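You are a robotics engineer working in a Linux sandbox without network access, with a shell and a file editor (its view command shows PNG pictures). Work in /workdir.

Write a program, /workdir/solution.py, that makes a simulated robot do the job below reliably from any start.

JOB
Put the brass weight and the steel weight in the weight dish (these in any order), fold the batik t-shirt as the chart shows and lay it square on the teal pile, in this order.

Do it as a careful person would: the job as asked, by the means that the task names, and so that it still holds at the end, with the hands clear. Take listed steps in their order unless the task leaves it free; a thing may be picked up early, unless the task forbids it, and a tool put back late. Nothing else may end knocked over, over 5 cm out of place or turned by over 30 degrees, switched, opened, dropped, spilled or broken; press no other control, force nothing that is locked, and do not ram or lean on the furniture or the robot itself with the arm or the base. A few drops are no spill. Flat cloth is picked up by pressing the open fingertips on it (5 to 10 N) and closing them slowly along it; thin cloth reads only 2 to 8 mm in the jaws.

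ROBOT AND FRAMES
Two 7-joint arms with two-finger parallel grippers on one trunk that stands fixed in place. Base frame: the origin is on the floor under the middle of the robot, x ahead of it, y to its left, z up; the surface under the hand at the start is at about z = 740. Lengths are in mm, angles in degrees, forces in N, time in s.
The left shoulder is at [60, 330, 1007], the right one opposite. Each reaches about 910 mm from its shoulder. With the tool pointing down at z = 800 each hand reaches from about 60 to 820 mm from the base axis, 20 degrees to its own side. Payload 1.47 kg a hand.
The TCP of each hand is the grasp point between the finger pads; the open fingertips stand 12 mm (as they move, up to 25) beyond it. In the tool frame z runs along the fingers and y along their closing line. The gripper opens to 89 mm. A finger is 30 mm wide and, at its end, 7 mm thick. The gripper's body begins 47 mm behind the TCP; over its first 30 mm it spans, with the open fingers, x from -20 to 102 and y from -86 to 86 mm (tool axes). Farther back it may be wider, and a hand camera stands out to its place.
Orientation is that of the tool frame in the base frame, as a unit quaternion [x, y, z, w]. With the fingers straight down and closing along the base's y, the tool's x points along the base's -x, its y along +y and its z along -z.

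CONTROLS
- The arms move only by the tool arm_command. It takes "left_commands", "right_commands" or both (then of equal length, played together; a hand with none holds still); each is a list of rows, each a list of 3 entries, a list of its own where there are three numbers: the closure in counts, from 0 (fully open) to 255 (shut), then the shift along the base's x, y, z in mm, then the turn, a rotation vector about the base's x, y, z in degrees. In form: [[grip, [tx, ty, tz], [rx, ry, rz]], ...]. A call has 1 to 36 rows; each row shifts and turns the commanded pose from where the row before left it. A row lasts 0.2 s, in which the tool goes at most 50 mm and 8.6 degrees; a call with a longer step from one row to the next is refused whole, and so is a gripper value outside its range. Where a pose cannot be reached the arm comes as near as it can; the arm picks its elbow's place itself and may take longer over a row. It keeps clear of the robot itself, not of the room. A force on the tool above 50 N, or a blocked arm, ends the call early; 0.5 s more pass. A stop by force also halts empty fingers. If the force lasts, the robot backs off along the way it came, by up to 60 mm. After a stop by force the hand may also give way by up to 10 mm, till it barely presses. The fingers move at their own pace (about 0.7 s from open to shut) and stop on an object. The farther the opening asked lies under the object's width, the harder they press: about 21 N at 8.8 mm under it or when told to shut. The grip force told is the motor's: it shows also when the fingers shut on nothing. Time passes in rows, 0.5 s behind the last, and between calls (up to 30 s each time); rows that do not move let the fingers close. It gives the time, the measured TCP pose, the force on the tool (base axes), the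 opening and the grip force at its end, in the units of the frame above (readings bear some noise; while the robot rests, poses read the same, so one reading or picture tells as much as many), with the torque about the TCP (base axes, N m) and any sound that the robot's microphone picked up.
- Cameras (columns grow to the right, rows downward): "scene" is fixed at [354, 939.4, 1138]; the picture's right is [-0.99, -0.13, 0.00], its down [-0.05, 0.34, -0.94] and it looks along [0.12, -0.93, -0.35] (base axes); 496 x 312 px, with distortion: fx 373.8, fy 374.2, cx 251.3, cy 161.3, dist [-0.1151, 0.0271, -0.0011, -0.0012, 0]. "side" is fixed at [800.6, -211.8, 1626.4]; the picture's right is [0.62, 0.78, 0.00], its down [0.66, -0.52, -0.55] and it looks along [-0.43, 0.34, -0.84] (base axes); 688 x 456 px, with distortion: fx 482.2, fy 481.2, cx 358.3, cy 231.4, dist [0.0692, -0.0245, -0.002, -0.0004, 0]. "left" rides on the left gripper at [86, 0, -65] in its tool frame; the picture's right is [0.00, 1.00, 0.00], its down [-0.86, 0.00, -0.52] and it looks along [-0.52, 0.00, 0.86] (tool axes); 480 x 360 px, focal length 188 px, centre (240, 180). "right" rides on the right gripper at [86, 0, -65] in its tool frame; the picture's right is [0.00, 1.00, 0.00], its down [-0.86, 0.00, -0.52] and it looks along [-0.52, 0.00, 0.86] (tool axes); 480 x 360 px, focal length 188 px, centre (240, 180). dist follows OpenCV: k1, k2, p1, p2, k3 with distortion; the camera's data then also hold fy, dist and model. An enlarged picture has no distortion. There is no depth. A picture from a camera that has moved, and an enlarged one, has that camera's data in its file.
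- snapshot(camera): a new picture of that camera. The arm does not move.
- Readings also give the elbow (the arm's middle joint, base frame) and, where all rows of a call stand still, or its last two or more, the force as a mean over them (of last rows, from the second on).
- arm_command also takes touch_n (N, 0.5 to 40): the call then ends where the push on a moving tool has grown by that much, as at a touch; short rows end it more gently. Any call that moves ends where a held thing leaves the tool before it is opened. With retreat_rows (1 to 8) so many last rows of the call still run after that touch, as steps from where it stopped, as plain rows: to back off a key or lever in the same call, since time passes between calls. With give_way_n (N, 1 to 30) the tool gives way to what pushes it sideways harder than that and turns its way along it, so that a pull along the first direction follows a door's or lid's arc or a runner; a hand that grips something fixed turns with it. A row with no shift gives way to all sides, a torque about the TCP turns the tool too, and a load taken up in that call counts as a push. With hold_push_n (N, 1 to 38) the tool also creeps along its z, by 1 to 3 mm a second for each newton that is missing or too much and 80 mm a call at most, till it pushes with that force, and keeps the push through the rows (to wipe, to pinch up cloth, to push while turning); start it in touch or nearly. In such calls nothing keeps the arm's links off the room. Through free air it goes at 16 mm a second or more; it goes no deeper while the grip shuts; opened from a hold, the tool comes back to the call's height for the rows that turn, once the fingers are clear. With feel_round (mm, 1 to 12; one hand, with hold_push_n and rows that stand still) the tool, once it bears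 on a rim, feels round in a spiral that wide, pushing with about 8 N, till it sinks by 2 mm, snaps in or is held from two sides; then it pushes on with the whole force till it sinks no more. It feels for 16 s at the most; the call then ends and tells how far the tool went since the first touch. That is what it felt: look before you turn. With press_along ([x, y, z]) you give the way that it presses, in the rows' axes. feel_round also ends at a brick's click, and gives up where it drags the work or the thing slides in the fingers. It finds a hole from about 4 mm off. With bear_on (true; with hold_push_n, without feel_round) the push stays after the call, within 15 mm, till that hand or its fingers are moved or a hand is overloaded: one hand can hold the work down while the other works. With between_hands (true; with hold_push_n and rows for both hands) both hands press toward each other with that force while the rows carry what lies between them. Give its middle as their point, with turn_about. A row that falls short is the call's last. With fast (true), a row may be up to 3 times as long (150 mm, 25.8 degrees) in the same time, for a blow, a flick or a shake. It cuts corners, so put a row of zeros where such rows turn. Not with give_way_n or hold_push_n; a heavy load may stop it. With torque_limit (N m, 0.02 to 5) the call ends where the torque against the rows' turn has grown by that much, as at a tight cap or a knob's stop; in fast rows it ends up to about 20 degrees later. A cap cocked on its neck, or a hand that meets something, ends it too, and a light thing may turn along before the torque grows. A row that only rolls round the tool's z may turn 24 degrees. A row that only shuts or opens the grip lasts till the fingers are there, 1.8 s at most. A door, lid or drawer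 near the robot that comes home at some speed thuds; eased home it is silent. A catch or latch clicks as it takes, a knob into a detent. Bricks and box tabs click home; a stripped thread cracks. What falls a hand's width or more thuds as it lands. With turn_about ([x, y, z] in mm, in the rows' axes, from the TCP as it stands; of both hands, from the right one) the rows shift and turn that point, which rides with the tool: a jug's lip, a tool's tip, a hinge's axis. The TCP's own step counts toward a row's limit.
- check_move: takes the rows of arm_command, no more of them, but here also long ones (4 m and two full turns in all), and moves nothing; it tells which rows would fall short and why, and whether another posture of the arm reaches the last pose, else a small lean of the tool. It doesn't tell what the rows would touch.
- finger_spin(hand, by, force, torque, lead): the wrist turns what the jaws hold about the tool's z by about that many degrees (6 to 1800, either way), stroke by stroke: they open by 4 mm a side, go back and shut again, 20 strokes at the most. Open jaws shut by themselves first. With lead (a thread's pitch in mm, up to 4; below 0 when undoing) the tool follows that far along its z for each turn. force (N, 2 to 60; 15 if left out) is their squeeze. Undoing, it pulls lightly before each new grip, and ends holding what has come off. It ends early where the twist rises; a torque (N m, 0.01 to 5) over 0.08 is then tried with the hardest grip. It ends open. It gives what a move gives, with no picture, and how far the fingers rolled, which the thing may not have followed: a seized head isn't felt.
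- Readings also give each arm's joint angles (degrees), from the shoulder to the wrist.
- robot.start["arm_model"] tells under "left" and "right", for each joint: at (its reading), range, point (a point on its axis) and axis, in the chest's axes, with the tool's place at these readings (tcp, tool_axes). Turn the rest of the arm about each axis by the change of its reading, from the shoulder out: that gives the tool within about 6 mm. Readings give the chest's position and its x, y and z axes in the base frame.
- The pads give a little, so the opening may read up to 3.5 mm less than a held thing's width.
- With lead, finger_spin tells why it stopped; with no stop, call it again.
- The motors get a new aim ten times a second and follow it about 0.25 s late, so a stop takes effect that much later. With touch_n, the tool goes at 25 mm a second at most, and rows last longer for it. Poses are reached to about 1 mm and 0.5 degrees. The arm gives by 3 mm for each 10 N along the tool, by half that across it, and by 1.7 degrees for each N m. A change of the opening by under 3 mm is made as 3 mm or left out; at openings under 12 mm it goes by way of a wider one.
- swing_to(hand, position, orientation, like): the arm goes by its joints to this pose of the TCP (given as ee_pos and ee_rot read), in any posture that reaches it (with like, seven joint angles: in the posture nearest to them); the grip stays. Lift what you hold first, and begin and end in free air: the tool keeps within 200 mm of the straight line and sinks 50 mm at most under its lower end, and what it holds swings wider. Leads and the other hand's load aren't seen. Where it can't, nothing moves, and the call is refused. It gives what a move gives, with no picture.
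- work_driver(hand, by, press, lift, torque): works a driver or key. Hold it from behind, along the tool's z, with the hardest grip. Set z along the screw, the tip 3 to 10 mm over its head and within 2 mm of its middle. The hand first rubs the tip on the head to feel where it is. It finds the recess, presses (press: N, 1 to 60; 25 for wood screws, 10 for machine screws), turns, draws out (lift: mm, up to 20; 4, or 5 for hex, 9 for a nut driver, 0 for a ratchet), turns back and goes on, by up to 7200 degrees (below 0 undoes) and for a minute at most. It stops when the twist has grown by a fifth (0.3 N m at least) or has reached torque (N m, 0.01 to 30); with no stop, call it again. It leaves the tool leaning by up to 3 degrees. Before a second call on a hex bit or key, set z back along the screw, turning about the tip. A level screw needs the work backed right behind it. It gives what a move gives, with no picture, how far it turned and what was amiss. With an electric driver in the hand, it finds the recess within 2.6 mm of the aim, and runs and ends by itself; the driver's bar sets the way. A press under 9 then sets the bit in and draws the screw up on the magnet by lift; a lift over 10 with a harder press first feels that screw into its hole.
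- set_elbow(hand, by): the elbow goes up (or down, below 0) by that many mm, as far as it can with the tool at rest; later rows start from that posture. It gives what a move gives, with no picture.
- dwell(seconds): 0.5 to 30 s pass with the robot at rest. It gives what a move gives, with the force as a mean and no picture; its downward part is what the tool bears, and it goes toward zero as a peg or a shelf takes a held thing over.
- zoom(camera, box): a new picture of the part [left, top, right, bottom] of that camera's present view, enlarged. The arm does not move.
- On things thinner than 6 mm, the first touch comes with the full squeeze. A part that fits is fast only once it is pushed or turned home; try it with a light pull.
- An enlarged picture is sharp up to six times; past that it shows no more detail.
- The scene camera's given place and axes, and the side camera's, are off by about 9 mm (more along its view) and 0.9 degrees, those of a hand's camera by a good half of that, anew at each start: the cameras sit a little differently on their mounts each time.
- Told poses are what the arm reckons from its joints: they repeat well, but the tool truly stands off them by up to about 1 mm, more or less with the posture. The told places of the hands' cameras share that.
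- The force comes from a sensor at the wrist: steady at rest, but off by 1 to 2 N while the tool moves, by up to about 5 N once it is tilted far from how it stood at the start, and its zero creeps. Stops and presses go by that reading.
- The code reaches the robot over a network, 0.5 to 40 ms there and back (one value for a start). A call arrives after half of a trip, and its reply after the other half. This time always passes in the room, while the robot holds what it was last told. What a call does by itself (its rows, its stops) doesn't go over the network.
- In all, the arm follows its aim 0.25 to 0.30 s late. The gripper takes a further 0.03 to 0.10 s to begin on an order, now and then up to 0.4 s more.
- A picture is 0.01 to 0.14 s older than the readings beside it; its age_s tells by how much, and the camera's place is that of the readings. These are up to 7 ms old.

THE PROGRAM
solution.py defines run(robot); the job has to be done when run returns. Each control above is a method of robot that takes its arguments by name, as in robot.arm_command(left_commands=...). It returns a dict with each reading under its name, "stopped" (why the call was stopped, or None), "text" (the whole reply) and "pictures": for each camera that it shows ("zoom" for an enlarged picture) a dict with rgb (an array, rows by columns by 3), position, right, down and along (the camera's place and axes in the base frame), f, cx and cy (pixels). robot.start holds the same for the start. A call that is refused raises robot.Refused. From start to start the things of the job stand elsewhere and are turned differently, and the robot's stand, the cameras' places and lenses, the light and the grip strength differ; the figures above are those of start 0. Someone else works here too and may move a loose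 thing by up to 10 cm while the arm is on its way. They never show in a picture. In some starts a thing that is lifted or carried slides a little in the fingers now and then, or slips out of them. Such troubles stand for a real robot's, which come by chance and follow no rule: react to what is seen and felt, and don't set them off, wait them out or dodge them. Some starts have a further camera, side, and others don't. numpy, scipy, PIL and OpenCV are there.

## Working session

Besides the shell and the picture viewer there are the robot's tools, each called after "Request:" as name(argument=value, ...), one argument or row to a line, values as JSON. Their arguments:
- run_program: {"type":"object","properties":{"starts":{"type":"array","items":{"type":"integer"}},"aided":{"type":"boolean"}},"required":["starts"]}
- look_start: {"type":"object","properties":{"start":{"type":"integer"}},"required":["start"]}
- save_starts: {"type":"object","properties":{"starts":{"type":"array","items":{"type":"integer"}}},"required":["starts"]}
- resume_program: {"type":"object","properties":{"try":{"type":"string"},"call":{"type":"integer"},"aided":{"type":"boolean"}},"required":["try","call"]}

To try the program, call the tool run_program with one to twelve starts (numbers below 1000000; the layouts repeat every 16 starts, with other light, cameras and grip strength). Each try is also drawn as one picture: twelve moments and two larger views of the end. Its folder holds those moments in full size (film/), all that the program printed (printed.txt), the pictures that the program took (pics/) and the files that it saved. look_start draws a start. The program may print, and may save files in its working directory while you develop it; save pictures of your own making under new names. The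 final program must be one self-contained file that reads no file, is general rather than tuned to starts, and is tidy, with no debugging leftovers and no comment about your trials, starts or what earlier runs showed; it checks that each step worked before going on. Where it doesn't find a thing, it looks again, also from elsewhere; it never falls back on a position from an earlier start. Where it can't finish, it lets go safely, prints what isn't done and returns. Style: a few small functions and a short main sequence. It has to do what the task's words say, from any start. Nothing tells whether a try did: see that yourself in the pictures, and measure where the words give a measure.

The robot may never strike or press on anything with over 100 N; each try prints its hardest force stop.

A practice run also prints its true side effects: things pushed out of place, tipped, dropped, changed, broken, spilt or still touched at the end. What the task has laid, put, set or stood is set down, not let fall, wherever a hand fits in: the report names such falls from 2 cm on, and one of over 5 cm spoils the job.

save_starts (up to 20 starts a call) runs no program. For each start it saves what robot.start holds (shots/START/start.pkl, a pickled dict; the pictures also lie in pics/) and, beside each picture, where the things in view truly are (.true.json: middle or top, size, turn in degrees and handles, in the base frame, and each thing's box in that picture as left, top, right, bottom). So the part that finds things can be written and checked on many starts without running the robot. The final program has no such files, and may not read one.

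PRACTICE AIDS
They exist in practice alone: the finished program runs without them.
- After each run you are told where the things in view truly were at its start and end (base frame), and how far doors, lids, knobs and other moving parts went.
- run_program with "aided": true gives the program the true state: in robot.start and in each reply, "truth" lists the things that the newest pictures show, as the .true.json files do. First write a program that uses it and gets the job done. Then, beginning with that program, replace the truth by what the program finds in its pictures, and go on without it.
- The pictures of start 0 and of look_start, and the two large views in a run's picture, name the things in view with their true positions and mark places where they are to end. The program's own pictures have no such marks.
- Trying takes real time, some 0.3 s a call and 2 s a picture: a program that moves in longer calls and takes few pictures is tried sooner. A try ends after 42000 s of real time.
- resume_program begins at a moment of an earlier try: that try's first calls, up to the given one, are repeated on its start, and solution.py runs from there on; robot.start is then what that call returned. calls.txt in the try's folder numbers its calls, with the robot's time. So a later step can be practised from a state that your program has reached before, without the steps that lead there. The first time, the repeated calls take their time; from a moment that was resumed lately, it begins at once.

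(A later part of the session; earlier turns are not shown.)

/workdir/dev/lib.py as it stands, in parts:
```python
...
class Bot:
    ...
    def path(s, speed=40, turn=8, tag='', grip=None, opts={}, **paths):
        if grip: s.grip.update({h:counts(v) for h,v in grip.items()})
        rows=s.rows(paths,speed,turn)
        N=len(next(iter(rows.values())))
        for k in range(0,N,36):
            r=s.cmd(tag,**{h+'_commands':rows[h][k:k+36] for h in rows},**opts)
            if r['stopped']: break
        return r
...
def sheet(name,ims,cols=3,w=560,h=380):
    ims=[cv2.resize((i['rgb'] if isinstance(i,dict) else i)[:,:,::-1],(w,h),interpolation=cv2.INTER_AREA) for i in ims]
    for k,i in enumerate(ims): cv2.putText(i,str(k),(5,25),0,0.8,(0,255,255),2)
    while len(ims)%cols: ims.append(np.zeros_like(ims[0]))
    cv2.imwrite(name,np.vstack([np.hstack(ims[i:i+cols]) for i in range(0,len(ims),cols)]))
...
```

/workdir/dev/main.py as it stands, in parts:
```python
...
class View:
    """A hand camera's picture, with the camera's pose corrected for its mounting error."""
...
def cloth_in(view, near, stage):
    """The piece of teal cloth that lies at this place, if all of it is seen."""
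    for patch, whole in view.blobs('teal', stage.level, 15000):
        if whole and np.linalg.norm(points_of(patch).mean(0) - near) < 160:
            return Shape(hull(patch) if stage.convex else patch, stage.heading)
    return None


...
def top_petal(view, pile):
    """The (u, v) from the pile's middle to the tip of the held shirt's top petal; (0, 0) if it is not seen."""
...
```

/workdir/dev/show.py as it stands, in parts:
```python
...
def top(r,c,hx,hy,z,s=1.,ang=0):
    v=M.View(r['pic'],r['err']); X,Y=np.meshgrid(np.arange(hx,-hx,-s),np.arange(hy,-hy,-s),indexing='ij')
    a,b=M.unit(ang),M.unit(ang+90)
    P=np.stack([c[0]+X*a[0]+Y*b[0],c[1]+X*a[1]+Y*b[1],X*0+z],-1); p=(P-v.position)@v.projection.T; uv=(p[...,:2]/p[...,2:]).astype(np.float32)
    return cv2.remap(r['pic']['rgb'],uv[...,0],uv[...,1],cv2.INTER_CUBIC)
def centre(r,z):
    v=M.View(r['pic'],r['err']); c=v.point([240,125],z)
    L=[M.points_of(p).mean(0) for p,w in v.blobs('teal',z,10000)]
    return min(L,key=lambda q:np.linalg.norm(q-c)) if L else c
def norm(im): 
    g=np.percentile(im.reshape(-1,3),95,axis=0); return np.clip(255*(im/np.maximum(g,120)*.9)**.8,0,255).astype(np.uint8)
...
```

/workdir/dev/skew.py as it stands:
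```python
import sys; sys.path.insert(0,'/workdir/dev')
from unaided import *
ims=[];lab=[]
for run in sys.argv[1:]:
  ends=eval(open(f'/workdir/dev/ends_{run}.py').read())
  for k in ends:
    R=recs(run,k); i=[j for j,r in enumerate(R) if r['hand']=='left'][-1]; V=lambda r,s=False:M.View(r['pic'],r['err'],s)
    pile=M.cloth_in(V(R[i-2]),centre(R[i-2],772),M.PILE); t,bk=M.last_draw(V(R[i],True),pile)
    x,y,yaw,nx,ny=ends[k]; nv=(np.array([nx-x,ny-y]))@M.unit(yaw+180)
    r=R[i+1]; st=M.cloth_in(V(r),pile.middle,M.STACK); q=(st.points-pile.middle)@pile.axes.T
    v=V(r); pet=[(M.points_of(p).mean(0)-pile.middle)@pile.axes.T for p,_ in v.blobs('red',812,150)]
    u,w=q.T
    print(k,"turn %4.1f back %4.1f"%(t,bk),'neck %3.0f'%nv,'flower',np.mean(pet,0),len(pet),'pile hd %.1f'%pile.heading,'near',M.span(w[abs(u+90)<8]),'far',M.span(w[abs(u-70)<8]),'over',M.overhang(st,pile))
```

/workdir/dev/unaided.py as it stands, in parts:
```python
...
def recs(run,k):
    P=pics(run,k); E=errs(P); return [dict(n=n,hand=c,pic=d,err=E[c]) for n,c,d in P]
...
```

View /tmp/w.png

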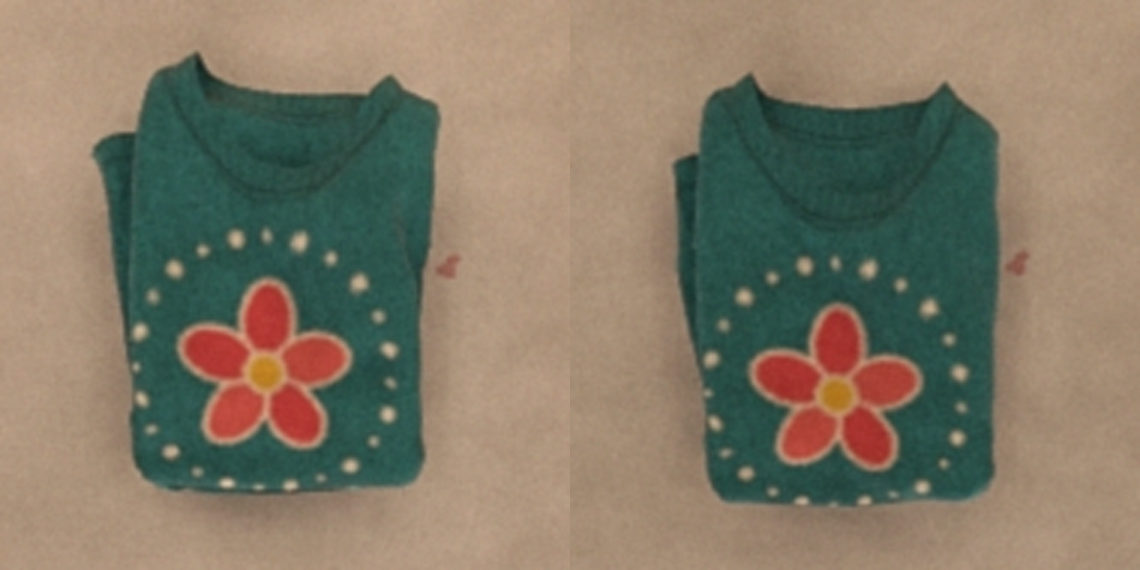

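Request:
run_program(
  starts=[393,394,395,396,397,398,399,400,401,402,403,404],
)

```text
start 393: the program ran to its end; ended at 289 s after 156 calls; force stops 0; side effects: none; picture: runs/038_start393/film.png
truly, at the start (base frame, mm): brass weight middle [441.0, 124.0, 758.0], turned -69.0 degrees; weight dish top [340.0, 250.0, 745.0], turned -90.0 degrees; steel weight middle [372.0, -291.0, 758.0], turned -81.0 degrees; batik t-shirt middle [506.0, -80.0, 742.0], its own corners (two of the hem, then the upper outer ends) [[275.0, 87.0, 742.0], [275.0, -246.0, 742.0], [621.0, -332.0, 743.0], [621.0, 173.0, 743.0]], the middle of its top edge [709.0, -80.0, 742.0], 100% lying open; weight dish middle [340.0, 250.0, 751.0], turned -90.0 degrees; folded batik t-shirt middle [479.0, -557.0, 771.0], turned -82.0 degrees; folded batik t-shirt middle [491.0, -547.0, 750.0], turned -85.0 degrees
truly, at the end (base frame, mm): brass weight middle [343.0, 277.0, 763.0], turned -66.0 degrees; weight dish top [340.0, 250.0, 745.0], turned -90.0 degrees; steel weight middle [343.0, 223.0, 763.0], turned -81.0 degrees; batik t-shirt middle [465.0, -565.0, 793.0], its own corners (two of the hem, then the upper outer ends) [[571.0, -518.0, 784.0], [569.0, -585.0, 787.0], [484.0, -506.0, 791.0], [499.0, -631.0, 800.0]], the middle of its top edge [579.0, -559.0, 784.0], 27% lying open; folded batik t-shirt middle [481.0, -562.0, 771.0], turned -85.0 degrees; folded batik t-shirt middle [492.0, -554.0, 750.0], turned -85.0 degrees; weight dish middle [340.0, 250.0, 751.0], turned -90.0 degrees

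start 394: the program ran to its end; ended at 296 s after 156 calls; force stops 0; side effects: none; picture: runs/038_start394/film.png
truly, at the start (base frame, mm): brass weight middle [488.0, 170.0, 758.0], turned -114.0 degrees; weight dish top [390.0, 300.0, 745.0], turned -90.0 degrees; steel weight middle [380.0, -150.0, 760.0], turned -90.0 degrees; batik t-shirt middle [556.0, -30.0, 742.0], its own corners (two of the hem, then the upper outer ends) [[325.0, 137.0, 742.0], [325.0, -196.0, 743.0], [671.0, -282.0, 743.0], [671.0, 223.0, 743.0]], the middle of its top edge [759.0, -30.0, 742.0], 100% lying open; weight dish middle [390.0, 300.0, 751.0], turned -90.0 degrees; folded batik t-shirt middle [473.0, -402.0, 771.0], turned -78.0 degrees; folded batik t-shirt middle [483.0, -389.0, 750.0], turned -80.0 degrees
truly, at the end (base frame, mm): brass weight middle [389.0, 328.0, 763.0], turned -114.0 degrees; weight dish top [390.0, 300.0, 745.0], turned -90.0 degrees; steel weight middle [393.0, 271.0, 763.0], turned -90.0 degrees; batik t-shirt middle [460.0, -406.0, 794.0], its own corners (two of the hem, then the upper outer ends) [[559.0, -358.0, 792.0], [573.0, -438.0, 788.0], [471.0, -352.0, 791.0], [510.0, -457.0, 796.0]], the middle of its top edge [573.0, -384.0, 784.0], 27% lying open; folded batik t-shirt middle [472.0, -405.0, 771.0], turned -79.0 degrees; folded batik t-shirt middle [482.0, -396.0, 750.0], turned -80.0 degrees; weight dish middle [390.0, 300.0, 751.0], turned -90.0 degrees

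start 395: the program ran to its end; ended at 288 s after 156 calls; force stops 0; side effects: none; picture: runs/038_start395/film.png
truly, at the start (base frame, mm): brass weight middle [330.0, 40.0, 760.0], turned -90.0 degrees; weight dish top [340.0, 250.0, 745.0], turned -90.0 degrees; steel weight middle [405.0, -305.0, 758.0], turned -93.0 degrees; batik t-shirt middle [506.0, -80.0, 742.0], its own corners (two of the hem, then the upper outer ends) [[274.0, 87.0, 742.0], [275.0, -246.0, 742.0], [621.0, -332.0, 743.0], [621.0, 173.0, 743.0]], the middle of its top edge [709.0, -80.0, 742.0], 100% lying open; weight dish middle [340.0, 250.0, 751.0], turned -90.0 degrees; folded batik t-shirt middle [487.0, -479.0, 771.0], turned -103.0 degrees; folded batik t-shirt middle [496.0, -480.0, 750.0], turned -106.0 degrees
truly, at the end (base frame, mm): brass weight middle [341.0, 278.0, 763.0], turned -86.0 degrees; weight dish top [340.0, 250.0, 745.0], turned -90.0 degrees; steel weight middle [339.0, 222.0, 763.0], turned -94.0 degrees; batik t-shirt middle [468.0, -477.0, 792.0], its own corners (two of the hem, then the upper outer ends) [[585.0, -478.0, 792.0], [562.0, -548.0, 788.0], [511.0, -429.0, 791.0], [478.0, -543.0, 795.0]], the middle of its top edge [573.0, -506.0, 791.0], 26% lying open; folded batik t-shirt middle [491.0, -483.0, 771.0], turned -105.0 degrees; folded batik t-shirt middle [499.0, -487.0, 750.0], turned -106.0 degrees; weight dish middle [340.0, 250.0, 751.0], turned -90.0 degrees

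start 396: the program ran to its end; ended at 306 s after 156 calls; force stops 0; side effects: none; picture: runs/038_start396/film.png
truly, at the start (base frame, mm): brass weight middle [387.0, 69.0, 758.0], turned -106.0 degrees; weight dish top [390.0, 200.0, 745.0], turned -90.0 degrees; steel weight middle [384.0, -251.0, 760.0], turned -85.0 degrees; batik t-shirt middle [556.0, -130.0, 742.0], its own corners (two of the hem, then the upper outer ends) [[325.0, 37.0, 742.0], [325.0, -296.0, 743.0], [671.0, -382.0, 743.0], [671.0, 123.0, 743.0]], the middle of its top edge [759.0, -130.0, 742.0], 100% lying open; weight dish middle [390.0, 200.0, 751.0], turned -90.0 degrees
truly, at the end (base frame, mm): brass weight middle [391.0, 228.0, 763.0], turned -106.0 degrees; weight dish top [390.0, 200.0, 745.0], turned -90.0 degrees; steel weight middle [391.0, 172.0, 763.0], turned -84.0 degrees; batik t-shirt middle [470.0, -574.0, 793.0], its own corners (two of the hem, then the upper outer ends) [[558.0, -506.0, 790.0], [589.0, -563.0, 786.0], [460.0, -510.0, 792.0], [527.0, -610.0, 797.0]], the middle of its top edge [568.0, -525.0, 790.0], 26% lying open; folded batik t-shirt middle [485.0, -568.0, 771.0], turned -64.0 degrees; folded batik t-shirt middle [492.0, -565.0, 750.0], turned -64.0 degrees; weight dish middle [390.0, 200.0, 751.0], turned -90.0 degrees

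start 397: the program ran to its end; ended at 321 s after 167 calls; force stops 0; side effects: none; picture: runs/038_start397/film.png
truly, at the start (base frame, mm): brass weight middle [446.0, 135.0, 758.0], turned -84.0 degrees; weight dish top [390.0, 250.0, 745.0], turned -90.0 degrees; steel weight middle [381.0, -200.0, 760.0], turned -81.0 degrees; batik t-shirt middle [556.0, -80.0, 742.0], its own corners (two of the hem, then the upper outer ends) [[325.0, 87.0, 742.0], [325.0, -246.0, 743.0], [671.0, -332.0, 743.0], [671.0, 173.0, 743.0]], the middle of its top edge [759.0, -80.0, 742.0], 100% lying open; weight dish middle [390.0, 250.0, 751.0], turned -90.0 degrees
truly, at the end (base frame, mm): brass weight middle [390.0, 278.0, 763.0], turned -84.0 degrees; weight dish top [390.0, 250.0, 745.0], turned -90.0 degrees; steel weight middle [392.0, 223.0, 763.0], turned -81.0 degrees; batik t-shirt middle [547.0, -546.0, 793.0], its own corners (two of the hem, then the upper outer ends) [[625.0, -450.0, 794.0], [656.0, -524.0, 788.0], [544.0, -496.0, 791.0], [603.0, -576.0, 795.0]], the middle of its top edge [649.0, -499.0, 786.0], 27% lying open; folded batik t-shirt middle [562.0, -539.0, 771.0], turned -64.0 degrees; folded batik t-shirt middle [569.0, -536.0, 750.0], turned -64.0 degrees; weight dish middle [390.0, 250.0, 751.0], turned -90.0 degrees

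start 398: the program ran to its end; ended at 308 s after 156 calls; force stops 0; side effects: none; picture: runs/038_start398/film.png
truly, at the start (base frame, mm): brass weight middle [381.0, 196.0, 758.0], turned -74.0 degrees; weight dish top [290.0, 300.0, 745.0], turned -90.0 degrees; steel weight middle [280.0, -150.0, 760.0], turned -90.0 degrees; batik t-shirt middle [456.0, -30.0, 742.0], its own corners (two of the hem, then the upper outer ends) [[225.0, 136.0, 742.0], [225.0, -196.0, 743.0], [571.0, -282.0, 743.0], [571.0, 222.0, 743.0]], the middle of its top edge [659.0, -30.0, 742.0], 100% lying open; weight dish middle [290.0, 300.0, 751.0], turned -90.0 degrees
truly, at the end (base frame, mm): brass weight middle [290.0, 328.0, 763.0], turned -74.0 degrees; weight dish top [290.0, 300.0, 745.0], turned -90.0 degrees; steel weight middle [290.0, 272.0, 763.0], turned -90.0 degrees; batik t-shirt middle [422.0, -424.0, 793.0], its own corners (two of the hem, then the upper outer ends) [[543.0, -440.0, 789.0], [507.0, -505.0, 786.0], [467.0, -377.0, 793.0], [427.0, -496.0, 795.0]], the middle of its top edge [525.0, -458.0, 791.0], 26% lying open; folded batik t-shirt middle [436.0, -428.0, 771.0], turned -111.0 degrees; folded batik t-shirt middle [444.0, -428.0, 750.0], turned -112.0 degrees; weight dish middle [290.0, 300.0, 751.0], turned -90.0 degrees

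start 399: the program ran to its end; ended at 321 s after 165 calls; force stops 0; side effects: none; picture: runs/038_start399/film.png
truly, at the start (base frame, mm): brass weight middle [483.0, 265.0, 758.0], turned -111.0 degrees; weight dish top [390.0, 350.0, 745.0], turned -90.0 degrees; steel weight middle [428.0, -196.0, 758.0], turned -64.0 degrees; batik t-shirt middle [556.0, 20.0, 742.0], its own corners (two of the hem, then the upper outer ends) [[325.0, 187.0, 742.0], [325.0, -146.0, 742.0], [671.0, -232.0, 743.0], [671.0, 273.0, 743.0]], the middle of its top edge [759.0, 20.0, 742.0], 100% lying open; weight dish middle [390.0, 350.0, 751.0], turned -90.0 degrees; folded batik t-shirt middle [550.0, -401.0, 771.0], turned -68.0 degrees; folded batik t-shirt middle [558.0, -393.0, 750.0], turned -70.0 degrees
truly, at the end (base frame, mm): brass weight middle [391.0, 378.0, 763.0], turned -112.0 degrees; weight dish top [390.0, 350.0, 745.0], turned -90.0 degrees; steel weight middle [391.0, 322.0, 763.0], turned -65.0 degrees; batik t-shirt middle [532.0, -412.0, 793.0], its own corners (two of the hem, then the upper outer ends) [[627.0, -339.0, 792.0], [657.0, -442.0, 791.0], [540.0, -357.0, 791.0], [584.0, -465.0, 800.0]], the middle of its top edge [637.0, -378.0, 787.0], 27% lying open; weight dish middle [390.0, 350.0, 751.0], turned -90.0 degrees; folded batik t-shirt middle [549.0, -406.0, 771.0], turned -71.0 degrees; folded batik t-shirt middle [557.0, -400.0, 750.0], turned -71.0 degrees

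start 400: the program ran to its end; ended at 291 s after 156 calls; force stops 0; side effects: none; picture: runs/038_start400/film.png
truly, at the start (base frame, mm): brass weight middle [390.0, 250.0, 758.0], turned -77.0 degrees; weight dish top [290.0, 350.0, 745.0], turned -90.0 degrees; steel weight middle [391.0, -211.0, 758.0], turned -109.0 degrees; batik t-shirt middle [456.0, 20.0, 742.0], its own corners (two of the hem, then the upper outer ends) [[224.0, 187.0, 742.0], [225.0, -146.0, 744.0], [571.0, -232.0, 743.0], [571.0, 273.0, 743.0]], the middle of its top edge [659.0, 20.0, 742.0], 100% lying open; weight dish middle [290.0, 350.0, 751.0], turned -90.0 degrees; folding chart middle [793.0, 91.0, 873.0], turned -94.0 degrees; folded batik t-shirt middle [345.0, -390.0, 771.0], turned -100.0 degrees; folded batik t-shirt middle [355.0, -393.0, 750.0], turned -103.0 degrees
truly, at the end (base frame, mm): brass weight middle [291.0, 378.0, 763.0], turned -77.0 degrees; weight dish top [290.0, 350.0, 745.0], turned -90.0 degrees; steel weight middle [291.0, 321.0, 763.0], turned -109.0 degrees; batik t-shirt middle [327.0, -391.0, 793.0], its own corners (two of the hem, then the upper outer ends) [[447.0, -374.0, 789.0], [422.0, -433.0, 790.0], [365.0, -338.0, 791.0], [343.0, -464.0, 795.0]], the middle of its top edge [440.0, -409.0, 788.0], 26% lying open; weight dish middle [290.0, 350.0, 751.0], turned -90.0 degrees; folded batik t-shirt middle [345.0, -393.0, 771.0], turned -102.0 degrees; folded batik t-shirt middle [353.0, -398.0, 750.0], turned -103.0 degrees

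start 401: the program ran to its end; ended at 334 s after 169 calls; force stops 0; side effects: none; picture: runs/038_start401/film.png
truly, at the start (base frame, mm): brass weight middle [386.0, -13.0, 760.0], turned -96.0 degrees; weight dish top [390.0, 200.0, 745.0], turned -90.0 degrees; steel weight middle [491.0, -357.0, 758.0], turned -71.0 degrees; batik t-shirt middle [556.0, -130.0, 742.0], its own corners (two of the hem, then the upper outer ends) [[324.0, 37.0, 742.0], [325.0, -296.0, 742.0], [671.0, -382.0, 743.0], [671.0, 123.0, 743.0]], the middle of its top edge [759.0, -130.0, 742.0], 100% lying open; weight dish middle [390.0, 200.0, 751.0], turned -90.0 degrees; folded batik t-shirt middle [514.0, -592.0, 771.0], turned -76.0 degrees; folded batik t-shirt middle [524.0, -579.0, 750.0], turned -79.0 degrees
truly, at the end (base frame, mm): brass weight middle [392.0, 228.0, 763.0], turned -97.0 degrees; weight dish top [390.0, 200.0, 745.0], turned -90.0 degrees; steel weight middle [389.0, 172.0, 763.0], turned -72.0 degrees; batik t-shirt middle [499.0, -598.0, 793.0], its own corners (two of the hem, then the upper outer ends) [[573.0, -493.0, 783.0], [605.0, -622.0, 786.0], [509.0, -537.0, 791.0], [559.0, -627.0, 799.0]], the middle of its top edge [624.0, -595.0, 783.0], 29% lying open; folded batik t-shirt middle [519.0, -597.0, 771.0], turned -79.0 degrees; folded batik t-shirt middle [529.0, -586.0, 750.0], turned -79.0 degrees; weight dish middle [390.0, 200.0, 751.0], turned -90.0 degrees
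Not done: lay it square on the pile (the t-shirt does not lie square on the pile, flower up).

start 402: the program ran to its end; ended at 318 s after 165 calls; force stops 0; side effects: none; picture: runs/038_start402/film.png
truly, at the start (base frame, mm): brass weight middle [275.0, -15.0, 760.0], turned -94.0 degrees; weight dish top [290.0, 200.0, 745.0], turned -90.0 degrees; steel weight middle [392.0, -367.0, 758.0], turned -105.0 degrees; batik t-shirt middle [456.0, -130.0, 742.0], its own corners (two of the hem, then the upper outer ends) [[224.0, 37.0, 742.0], [225.0, -296.0, 742.0], [571.0, -382.0, 743.0], [571.0, 123.0, 743.0]], the middle of its top edge [659.0, -130.0, 742.0], 100% lying open; weight dish middle [290.0, 200.0, 751.0], turned -90.0 degrees; folded batik t-shirt middle [446.0, -546.0, 771.0], turned -108.0 degrees
truly, at the end (base frame, mm): brass weight middle [291.0, 229.0, 763.0], turned -95.0 degrees; weight dish top [290.0, 200.0, 745.0], turned -90.0 degrees; steel weight middle [291.0, 173.0, 763.0], turned -105.0 degrees; batik t-shirt middle [432.0, -543.0, 793.0], its own corners (two of the hem, then the upper outer ends) [[554.0, -528.0, 792.0], [518.0, -614.0, 791.0], [476.0, -489.0, 792.0], [441.0, -607.0, 795.0]], the middle of its top edge [538.0, -585.0, 786.0], 27% lying open; folded batik t-shirt middle [448.0, -550.0, 771.0], turned -110.0 degrees; folded batik t-shirt middle [457.0, -551.0, 750.0], turned -111.0 degrees; weight dish middle [290.0, 200.0, 751.0], turned -90.0 degrees

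start 403: the program ran to its end; ended at 316 s after 167 calls; force stops 0; side effects: none; picture: runs/038_start403/film.png
truly, at the start (base frame, mm): brass weight middle [279.0, 132.0, 760.0], turned -89.0 degrees; weight dish top [290.0, 350.0, 745.0], turned -90.0 degrees; steel weight middle [313.0, -196.0, 758.0], turned -89.0 degrees; batik t-shirt middle [456.0, 20.0, 742.0], its own corners (two of the hem, then the upper outer ends) [[224.0, 186.0, 742.0], [225.0, -146.0, 742.0], [571.0, -232.0, 743.0], [571.0, 272.0, 743.0]], the middle of its top edge [659.0, 20.0, 742.0], 100% lying open; weight dish middle [290.0, 350.0, 751.0], turned -90.0 degrees; folded batik t-shirt middle [471.0, -434.0, 771.0], turned -115.0 degrees; folded batik t-shirt middle [480.0, -430.0, 750.0], turned -118.0 degrees; folding chart middle [784.0, 93.0, 873.0], turned -92.0 degrees
truly, at the end (base frame, mm): brass weight middle [290.0, 378.0, 763.0], turned -89.0 degrees; weight dish top [290.0, 350.0, 745.0], turned -90.0 degrees; steel weight middle [290.0, 321.0, 763.0], turned -89.0 degrees; batik t-shirt middle [455.0, -432.0, 793.0], its own corners (two of the hem, then the upper outer ends) [[576.0, -462.0, 791.0], [526.0, -522.0, 791.0], [500.0, -396.0, 791.0], [454.0, -509.0, 798.0]], the middle of its top edge [558.0, -471.0, 796.0], 27% lying open; weight dish middle [290.0, 350.0, 751.0], turned -90.0 degrees; folded batik t-shirt middle [472.0, -438.0, 771.0], turned -117.0 degrees; folded batik t-shirt middle [479.0, -437.0, 750.0], turned -118.0 degrees

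start 404: the program ran to its end; ended at 313 s after 165 calls; force stops 0; side effects: none; picture: runs/038_start404/film.png
truly, at the start (base frame, mm): brass weight middle [280.0, -10.0, 760.0], turned -90.0 degrees; weight dish top [290.0, 200.0, 745.0], turned -90.0 degrees; steel weight middle [385.0, -377.0, 758.0], turned -92.0 degrees; batik t-shirt middle [456.0, -130.0, 742.0], its own corners (two of the hem, then the upper outer ends) [[224.0, 37.0, 742.0], [225.0, -296.0, 744.0], [571.0, -382.0, 743.0], [571.0, 123.0, 743.0]], the middle of its top edge [659.0, -130.0, 742.0], 100% lying open; weight dish middle [290.0, 200.0, 751.0], turned -90.0 degrees; folding chart middle [843.0, -224.0, 873.0], turned -94.0 degrees; folded batik t-shirt middle [358.0, -590.0, 771.0], turned -113.0 degrees; folded batik t-shirt middle [367.0, -586.0, 750.0], turned -116.0 degrees
truly, at the end (base frame, mm): brass weight middle [291.0, 228.0, 763.0], turned -90.0 degrees; weight dish top [290.0, 200.0, 745.0], turned -90.0 degrees; steel weight middle [289.0, 173.0, 763.0], turned -94.0 degrees; batik t-shirt middle [339.0, -588.0, 793.0], its own corners (two of the hem, then the upper outer ends) [[448.0, -615.0, 786.0], [413.0, -679.0, 793.0], [383.0, -548.0, 791.0], [348.0, -663.0, 798.0]], the middle of its top edge [440.0, -635.0, 787.0], 26% lying open; folded batik t-shirt middle [359.0, -595.0, 771.0], turned -115.0 degrees; folded batik t-shirt middle [366.0, -593.0, 750.0], turned -115.0 degrees; weight dish middle [290.0, 200.0, 751.0], turned -90.0 degrees
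```

```bash
cd /workdir && cmp solution.py dev/good035.py && cat > dev/ends_038.py <<'E'
{393:(481,-562,-85,579,-559),394:(472,-405,-79,573,-384),395:(491,-483,-105,573,-506),396:(485,-568,-64,568,-525),397:(562,-539,-64,649,-499),398:(436,-428,-111,525,-458),399:(549,-406,-71,637,-378),400:(345,-393,-102,440,-409),401:(519,-597,-79,624,-595),402:(448,-550,-110,538,-585),403:(472,-438,-117,558,-471),404:(359,-595,-115,440,-635)}
E
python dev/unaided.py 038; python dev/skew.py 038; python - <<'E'
import sys; sys.path.insert(0,'/workdir/dev')
from unaided import *
R=recs('038',401); R=[r for r in R if r['n']>95]
print([(r['n'],r['hand']) for r in R])
sheet('/tmp/w.png',[r['pic']['rgb'] for r in R],[r['n'] for r in R],5,(384,288))
E
```

```text
393 outline [-116.  -94.] [106.  97.] size [222. 190.] neck [98. -6.] turn 0.8
394 outline [-113.  -90.] [113.  95.] size [226. 184.] neck [103.   1.] turn 0.0
395 outline [-124.  -95.] [100.  93.] size [223. 188.] neck [85. -1.] turn -1.2
396 outline [-116.  -89.] [106.  98.] size [222. 187.] neck [93.  2.] turn 1.0
397 outline [-116.  -93.] [109.  92.] size [225. 185.] neck [96. -2.] turn 0.5
398 outline [-114.  -96.] [105.  93.] size [219. 189.] neck [94.  4.] turn -2.5
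399 outline [-121.  -96.] [108.  94.] size [228. 190.] neck [92. -2.] turn -2.0
400 outline [-119.  -89.] [105.  93.] size [223. 182.] neck [96.  4.] turn 0.5
401 outline [-122.  -93.] [114. 105.] size [236. 198.] neck [103. -18.] turn 1.8
402 outline [-117.  -92.] [110. 100.] size [227. 192.] neck [97. -2.] turn 2.5
403 outline [-117.  -90.] [104.  91.] size [222. 180.] neck [92. 10.] turn 0.2
404 outline [-120.  -95.] [105.  89.] size [224. 184.] neck [90. -2.] turn -0.5
393 turn  4.2 back  0.0 neck  -6 flower [-48.   2.] 5 pile hd 2.2 near [-87.  85.] far [-95.  95.] over [6. 5.]
394 turn -1.8 back  2.5 neck   1 flower [-47.   7.] 5 pile hd 3.5 near [-86.  92.] far [-90.  93.] over [4. 4.]
395 turn -4.6 back  0.0 neck  -1 flower [-62.   6.] 5 pile hd 3.2 near [-87.  92.] far [-94.  91.] over [15.  4.]
396 turn  0.0 back  0.0 neck   2 flower [-58.   6.] 5 pile hd 2.2 near [-86.  92.] far [-89.  95.] over [6. 6.]
397 turn  0.2 back  0.0 neck  -2 flower [-53.   2.] 5 pile hd 3.0 near [-91.  90.] far [-93.  99.] over [8. 9.]
398 turn -4.3 back  0.0 neck   4 flower [-53.   7.] 5 pile hd 2.5 near [-84.  82.] far [-95.  93.] over [4. 5.]
399 turn -2.1 back  0.0 neck  -2 flower [-56.  12.] 5 pile hd 2.8 near [-89.  94.] far [-100.   94.] over [11. 10.]
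400 turn  0.9 back  0.0 neck   4 flower [-53.   3.] 5 pile hd 3.2 near [-87.  85.] far [-89.  91.] over [9. 1.]
401 turn  6.0 back 14.0 neck -18 flower [-48.  -3.] 5 pile hd 2.2 near [-91.  93.] far [-92.  93.] over [12. 17.]
402 turn -0.2 back  0.0 neck  -2 flower [-49.  -4.] 5 pile hd 2.2 near [-91.  89.] far [-94. 101.] over [ 7. 12.]
403 turn -3.3 back  0.0 neck  10 flower [-58.  12.] 5 pile hd 3.8 near [-88.  90.] far [-96.  90.] over [8. 7.]
404 turn -4.5 back  0.0 neck  -2 flower [-54.   7.] 5 pile hd 2.0 near [-91.  90.] far [-97.  90.] over [10.  7.]
[(97, 'left'), (101, 'right'), (116, 'right'), (129, 'right'), (137, 'left'), (138, 'right'), (147, 'right'), (149, 'right'), (152, 'right'), (160, 'right'), (162, 'right'), (172, 'left'), (180, 'right'), (190, 'right'), (191, 'right'), (193, 'right'), (201, 'right')]
```

View /tmp/c.png

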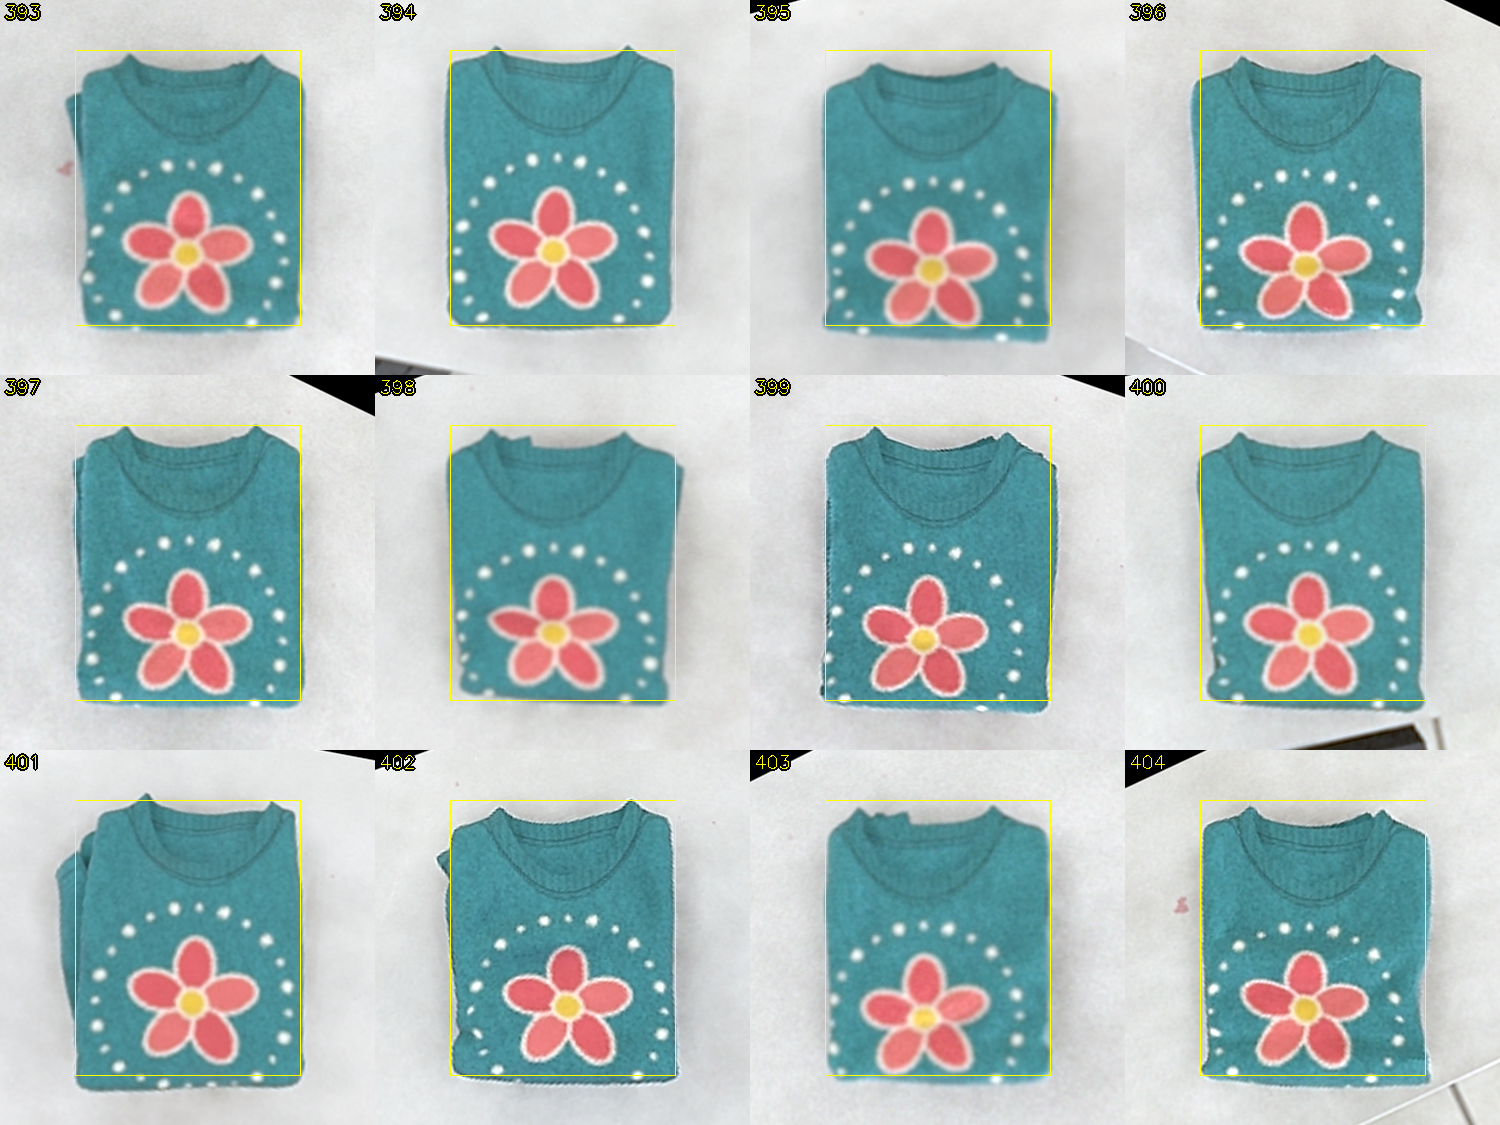

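View /tmp/w.png

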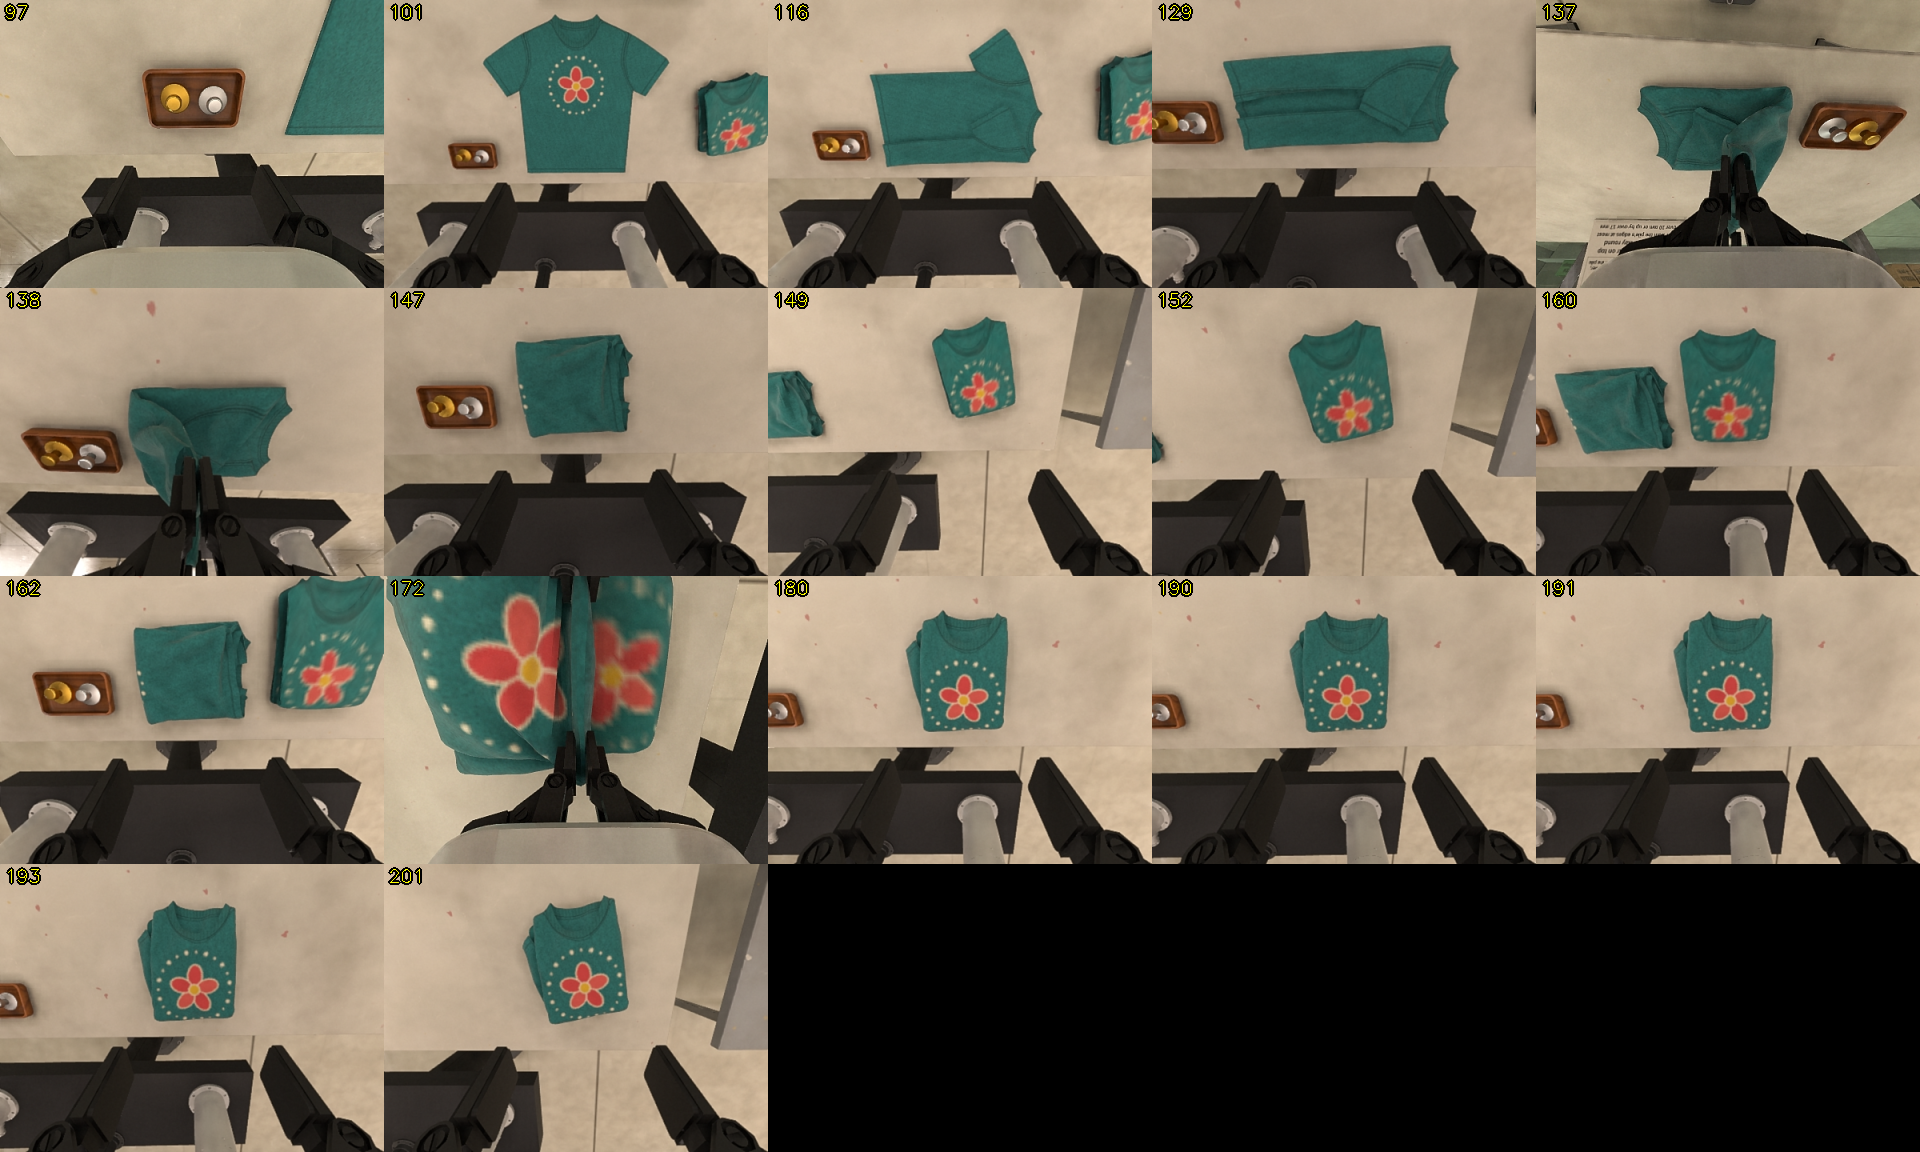

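```bash
cd /workdir; cat dev/pin.sh; bash dev/pin.sh 023 2>/dev/null | cut -c1-200; cat > dev/gap.py <<'E'
import sys; sys.path.insert(0,'/workdir/dev')
from unaided import *
import pickle
rows=[]
for run in ('024','030','033','034','035','038'):
  for k,(x,y,yaw,nx,ny) in eval(open(f'/workdir/dev/ends_{run}.py').read()).items():
    if k==349: continue
    R=recs(run,k); i=[j for j,r in enumerate(R) if r['hand']=='left'][-1]; V=lambda r,s=False:M.View(r['pic'],r['err'],s)
    pile=M.cloth_in(V(R[i-2]),centre(R[i-2],772),M.PILE); u,v=M.top_petal(V(R[i],True),pile)
    rows.append(dict(run=run,k=k,u=u,v=v,held=R[i],packet=R[i-1],strip=[r for r in R[:i] if r['hand']=='left'][-1]))
pickle.dump(rows,open('/tmp/gap.pkl','wb'))
rows.sort(key=lambda r:-r['u']); print([(r['k'],int(r['u']),int(r['v'])) for r in rows])
sel=rows[:6]+rows[30:33]+rows[-3:]
sheet('/tmp/w.png',[norm(top(r['packet'],centre(r['packet'],750),140,140,760,.9,-90)) for r in sel],[f"{r['k']} u{r['u']:.0f}" for r in sel],6,(310,310))
sheet('/tmp/w2.png',[r['held']['pic']['rgb'][170:330,160:320] for r in sel],[f"{r['k']} u{r['u']:.0f}" for r in sel],6,(310,310))
cv2.imwrite('/tmp/w.png',np.vstack([cv2.imread('/tmp/w.png'),cv2.imread('/tmp/w2.png')]))
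E
python dev/gap.py
```

```text
for d in $(ls -d runs/$1_start* | sort -V); do echo ${d##*start} $(for s in turn_face_down fold_side fold_hem lay_on_pile; do grep -E "$s/pinch\]" $d/log.txt | grep -E "o=[0-9]\.[0-9] \|" | grep -oE "o=[0-9.]+" | sed 's/o=//'; echo '|'; done) $(grep ^packet $d/log.txt | cut -c1-70) $(grep -cE "SHORT|refused" $d/log.txt); done
324 | | | | 0
325 | | | | 0
326 | | | | 0
327 | | | | 0
328 | | | | 0
329 | | | | 0
330 | | | | 0
331 | | | | 0
332 | | | | 0
333 | | | | 0
334 | | | | 0
335 | | | | 0
[(401, 65, -8), (381, 56, -6), (373, 54, 0), (354, 48, 14), (372, 43, 12), (381, 43, 6), (367, 43, 1), (346, 42, 14), (394, 42, 7), (382, 41, 17), (353, 41, 11), (358, 41, 14), (356, 40, 14), (391, 39, 14), (368, 39, 0), (364, 39, -6), (339, 38, 11), (376, 37, 12), (348, 37, 16), (337, 36, 15), (347, 36, 8), (345, 36, 8), (379, 35, 7), (370, 35, 23), (393, 34, -2), (359, 34, 4), (357, 34, 4), (366, 33, 12), (372, 33, 5), (388, 33, 8), (386, 33, 11), (397, 32, 2), (384, 32, 3), (362, 32, 11), (342, 32, 16), (400, 31, 2), (369, 30, 14), (374, 30, 6), (361, 30, 10), (363, 29, 5), (340, 29, 0), (387, 29, 8), (383, 29, 18), (344, 28, 5), (355, 28, 13), (338, 28, 8), (371, 28, 8), (377, 27, 13), (373, 27, 14), (375, 27, 11), (390, 27, 4), (360, 27, 16), (336, 26, 0), (398, 26, 11), (380, 26, 15), (389, 26, 2), (385, 26, -8), (392, 25, 8), (396, 24, 3), (352, 24, 5), (343, 24, 10), (378, 24, 9), (402, 23, -2), (404, 22, 11), (365, 22, 11), (403, 21, 10), (395, 21, 9), (399, 20, 8), (350, 20, 12), (341, 20, 2), (351, 17, 12)]
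```

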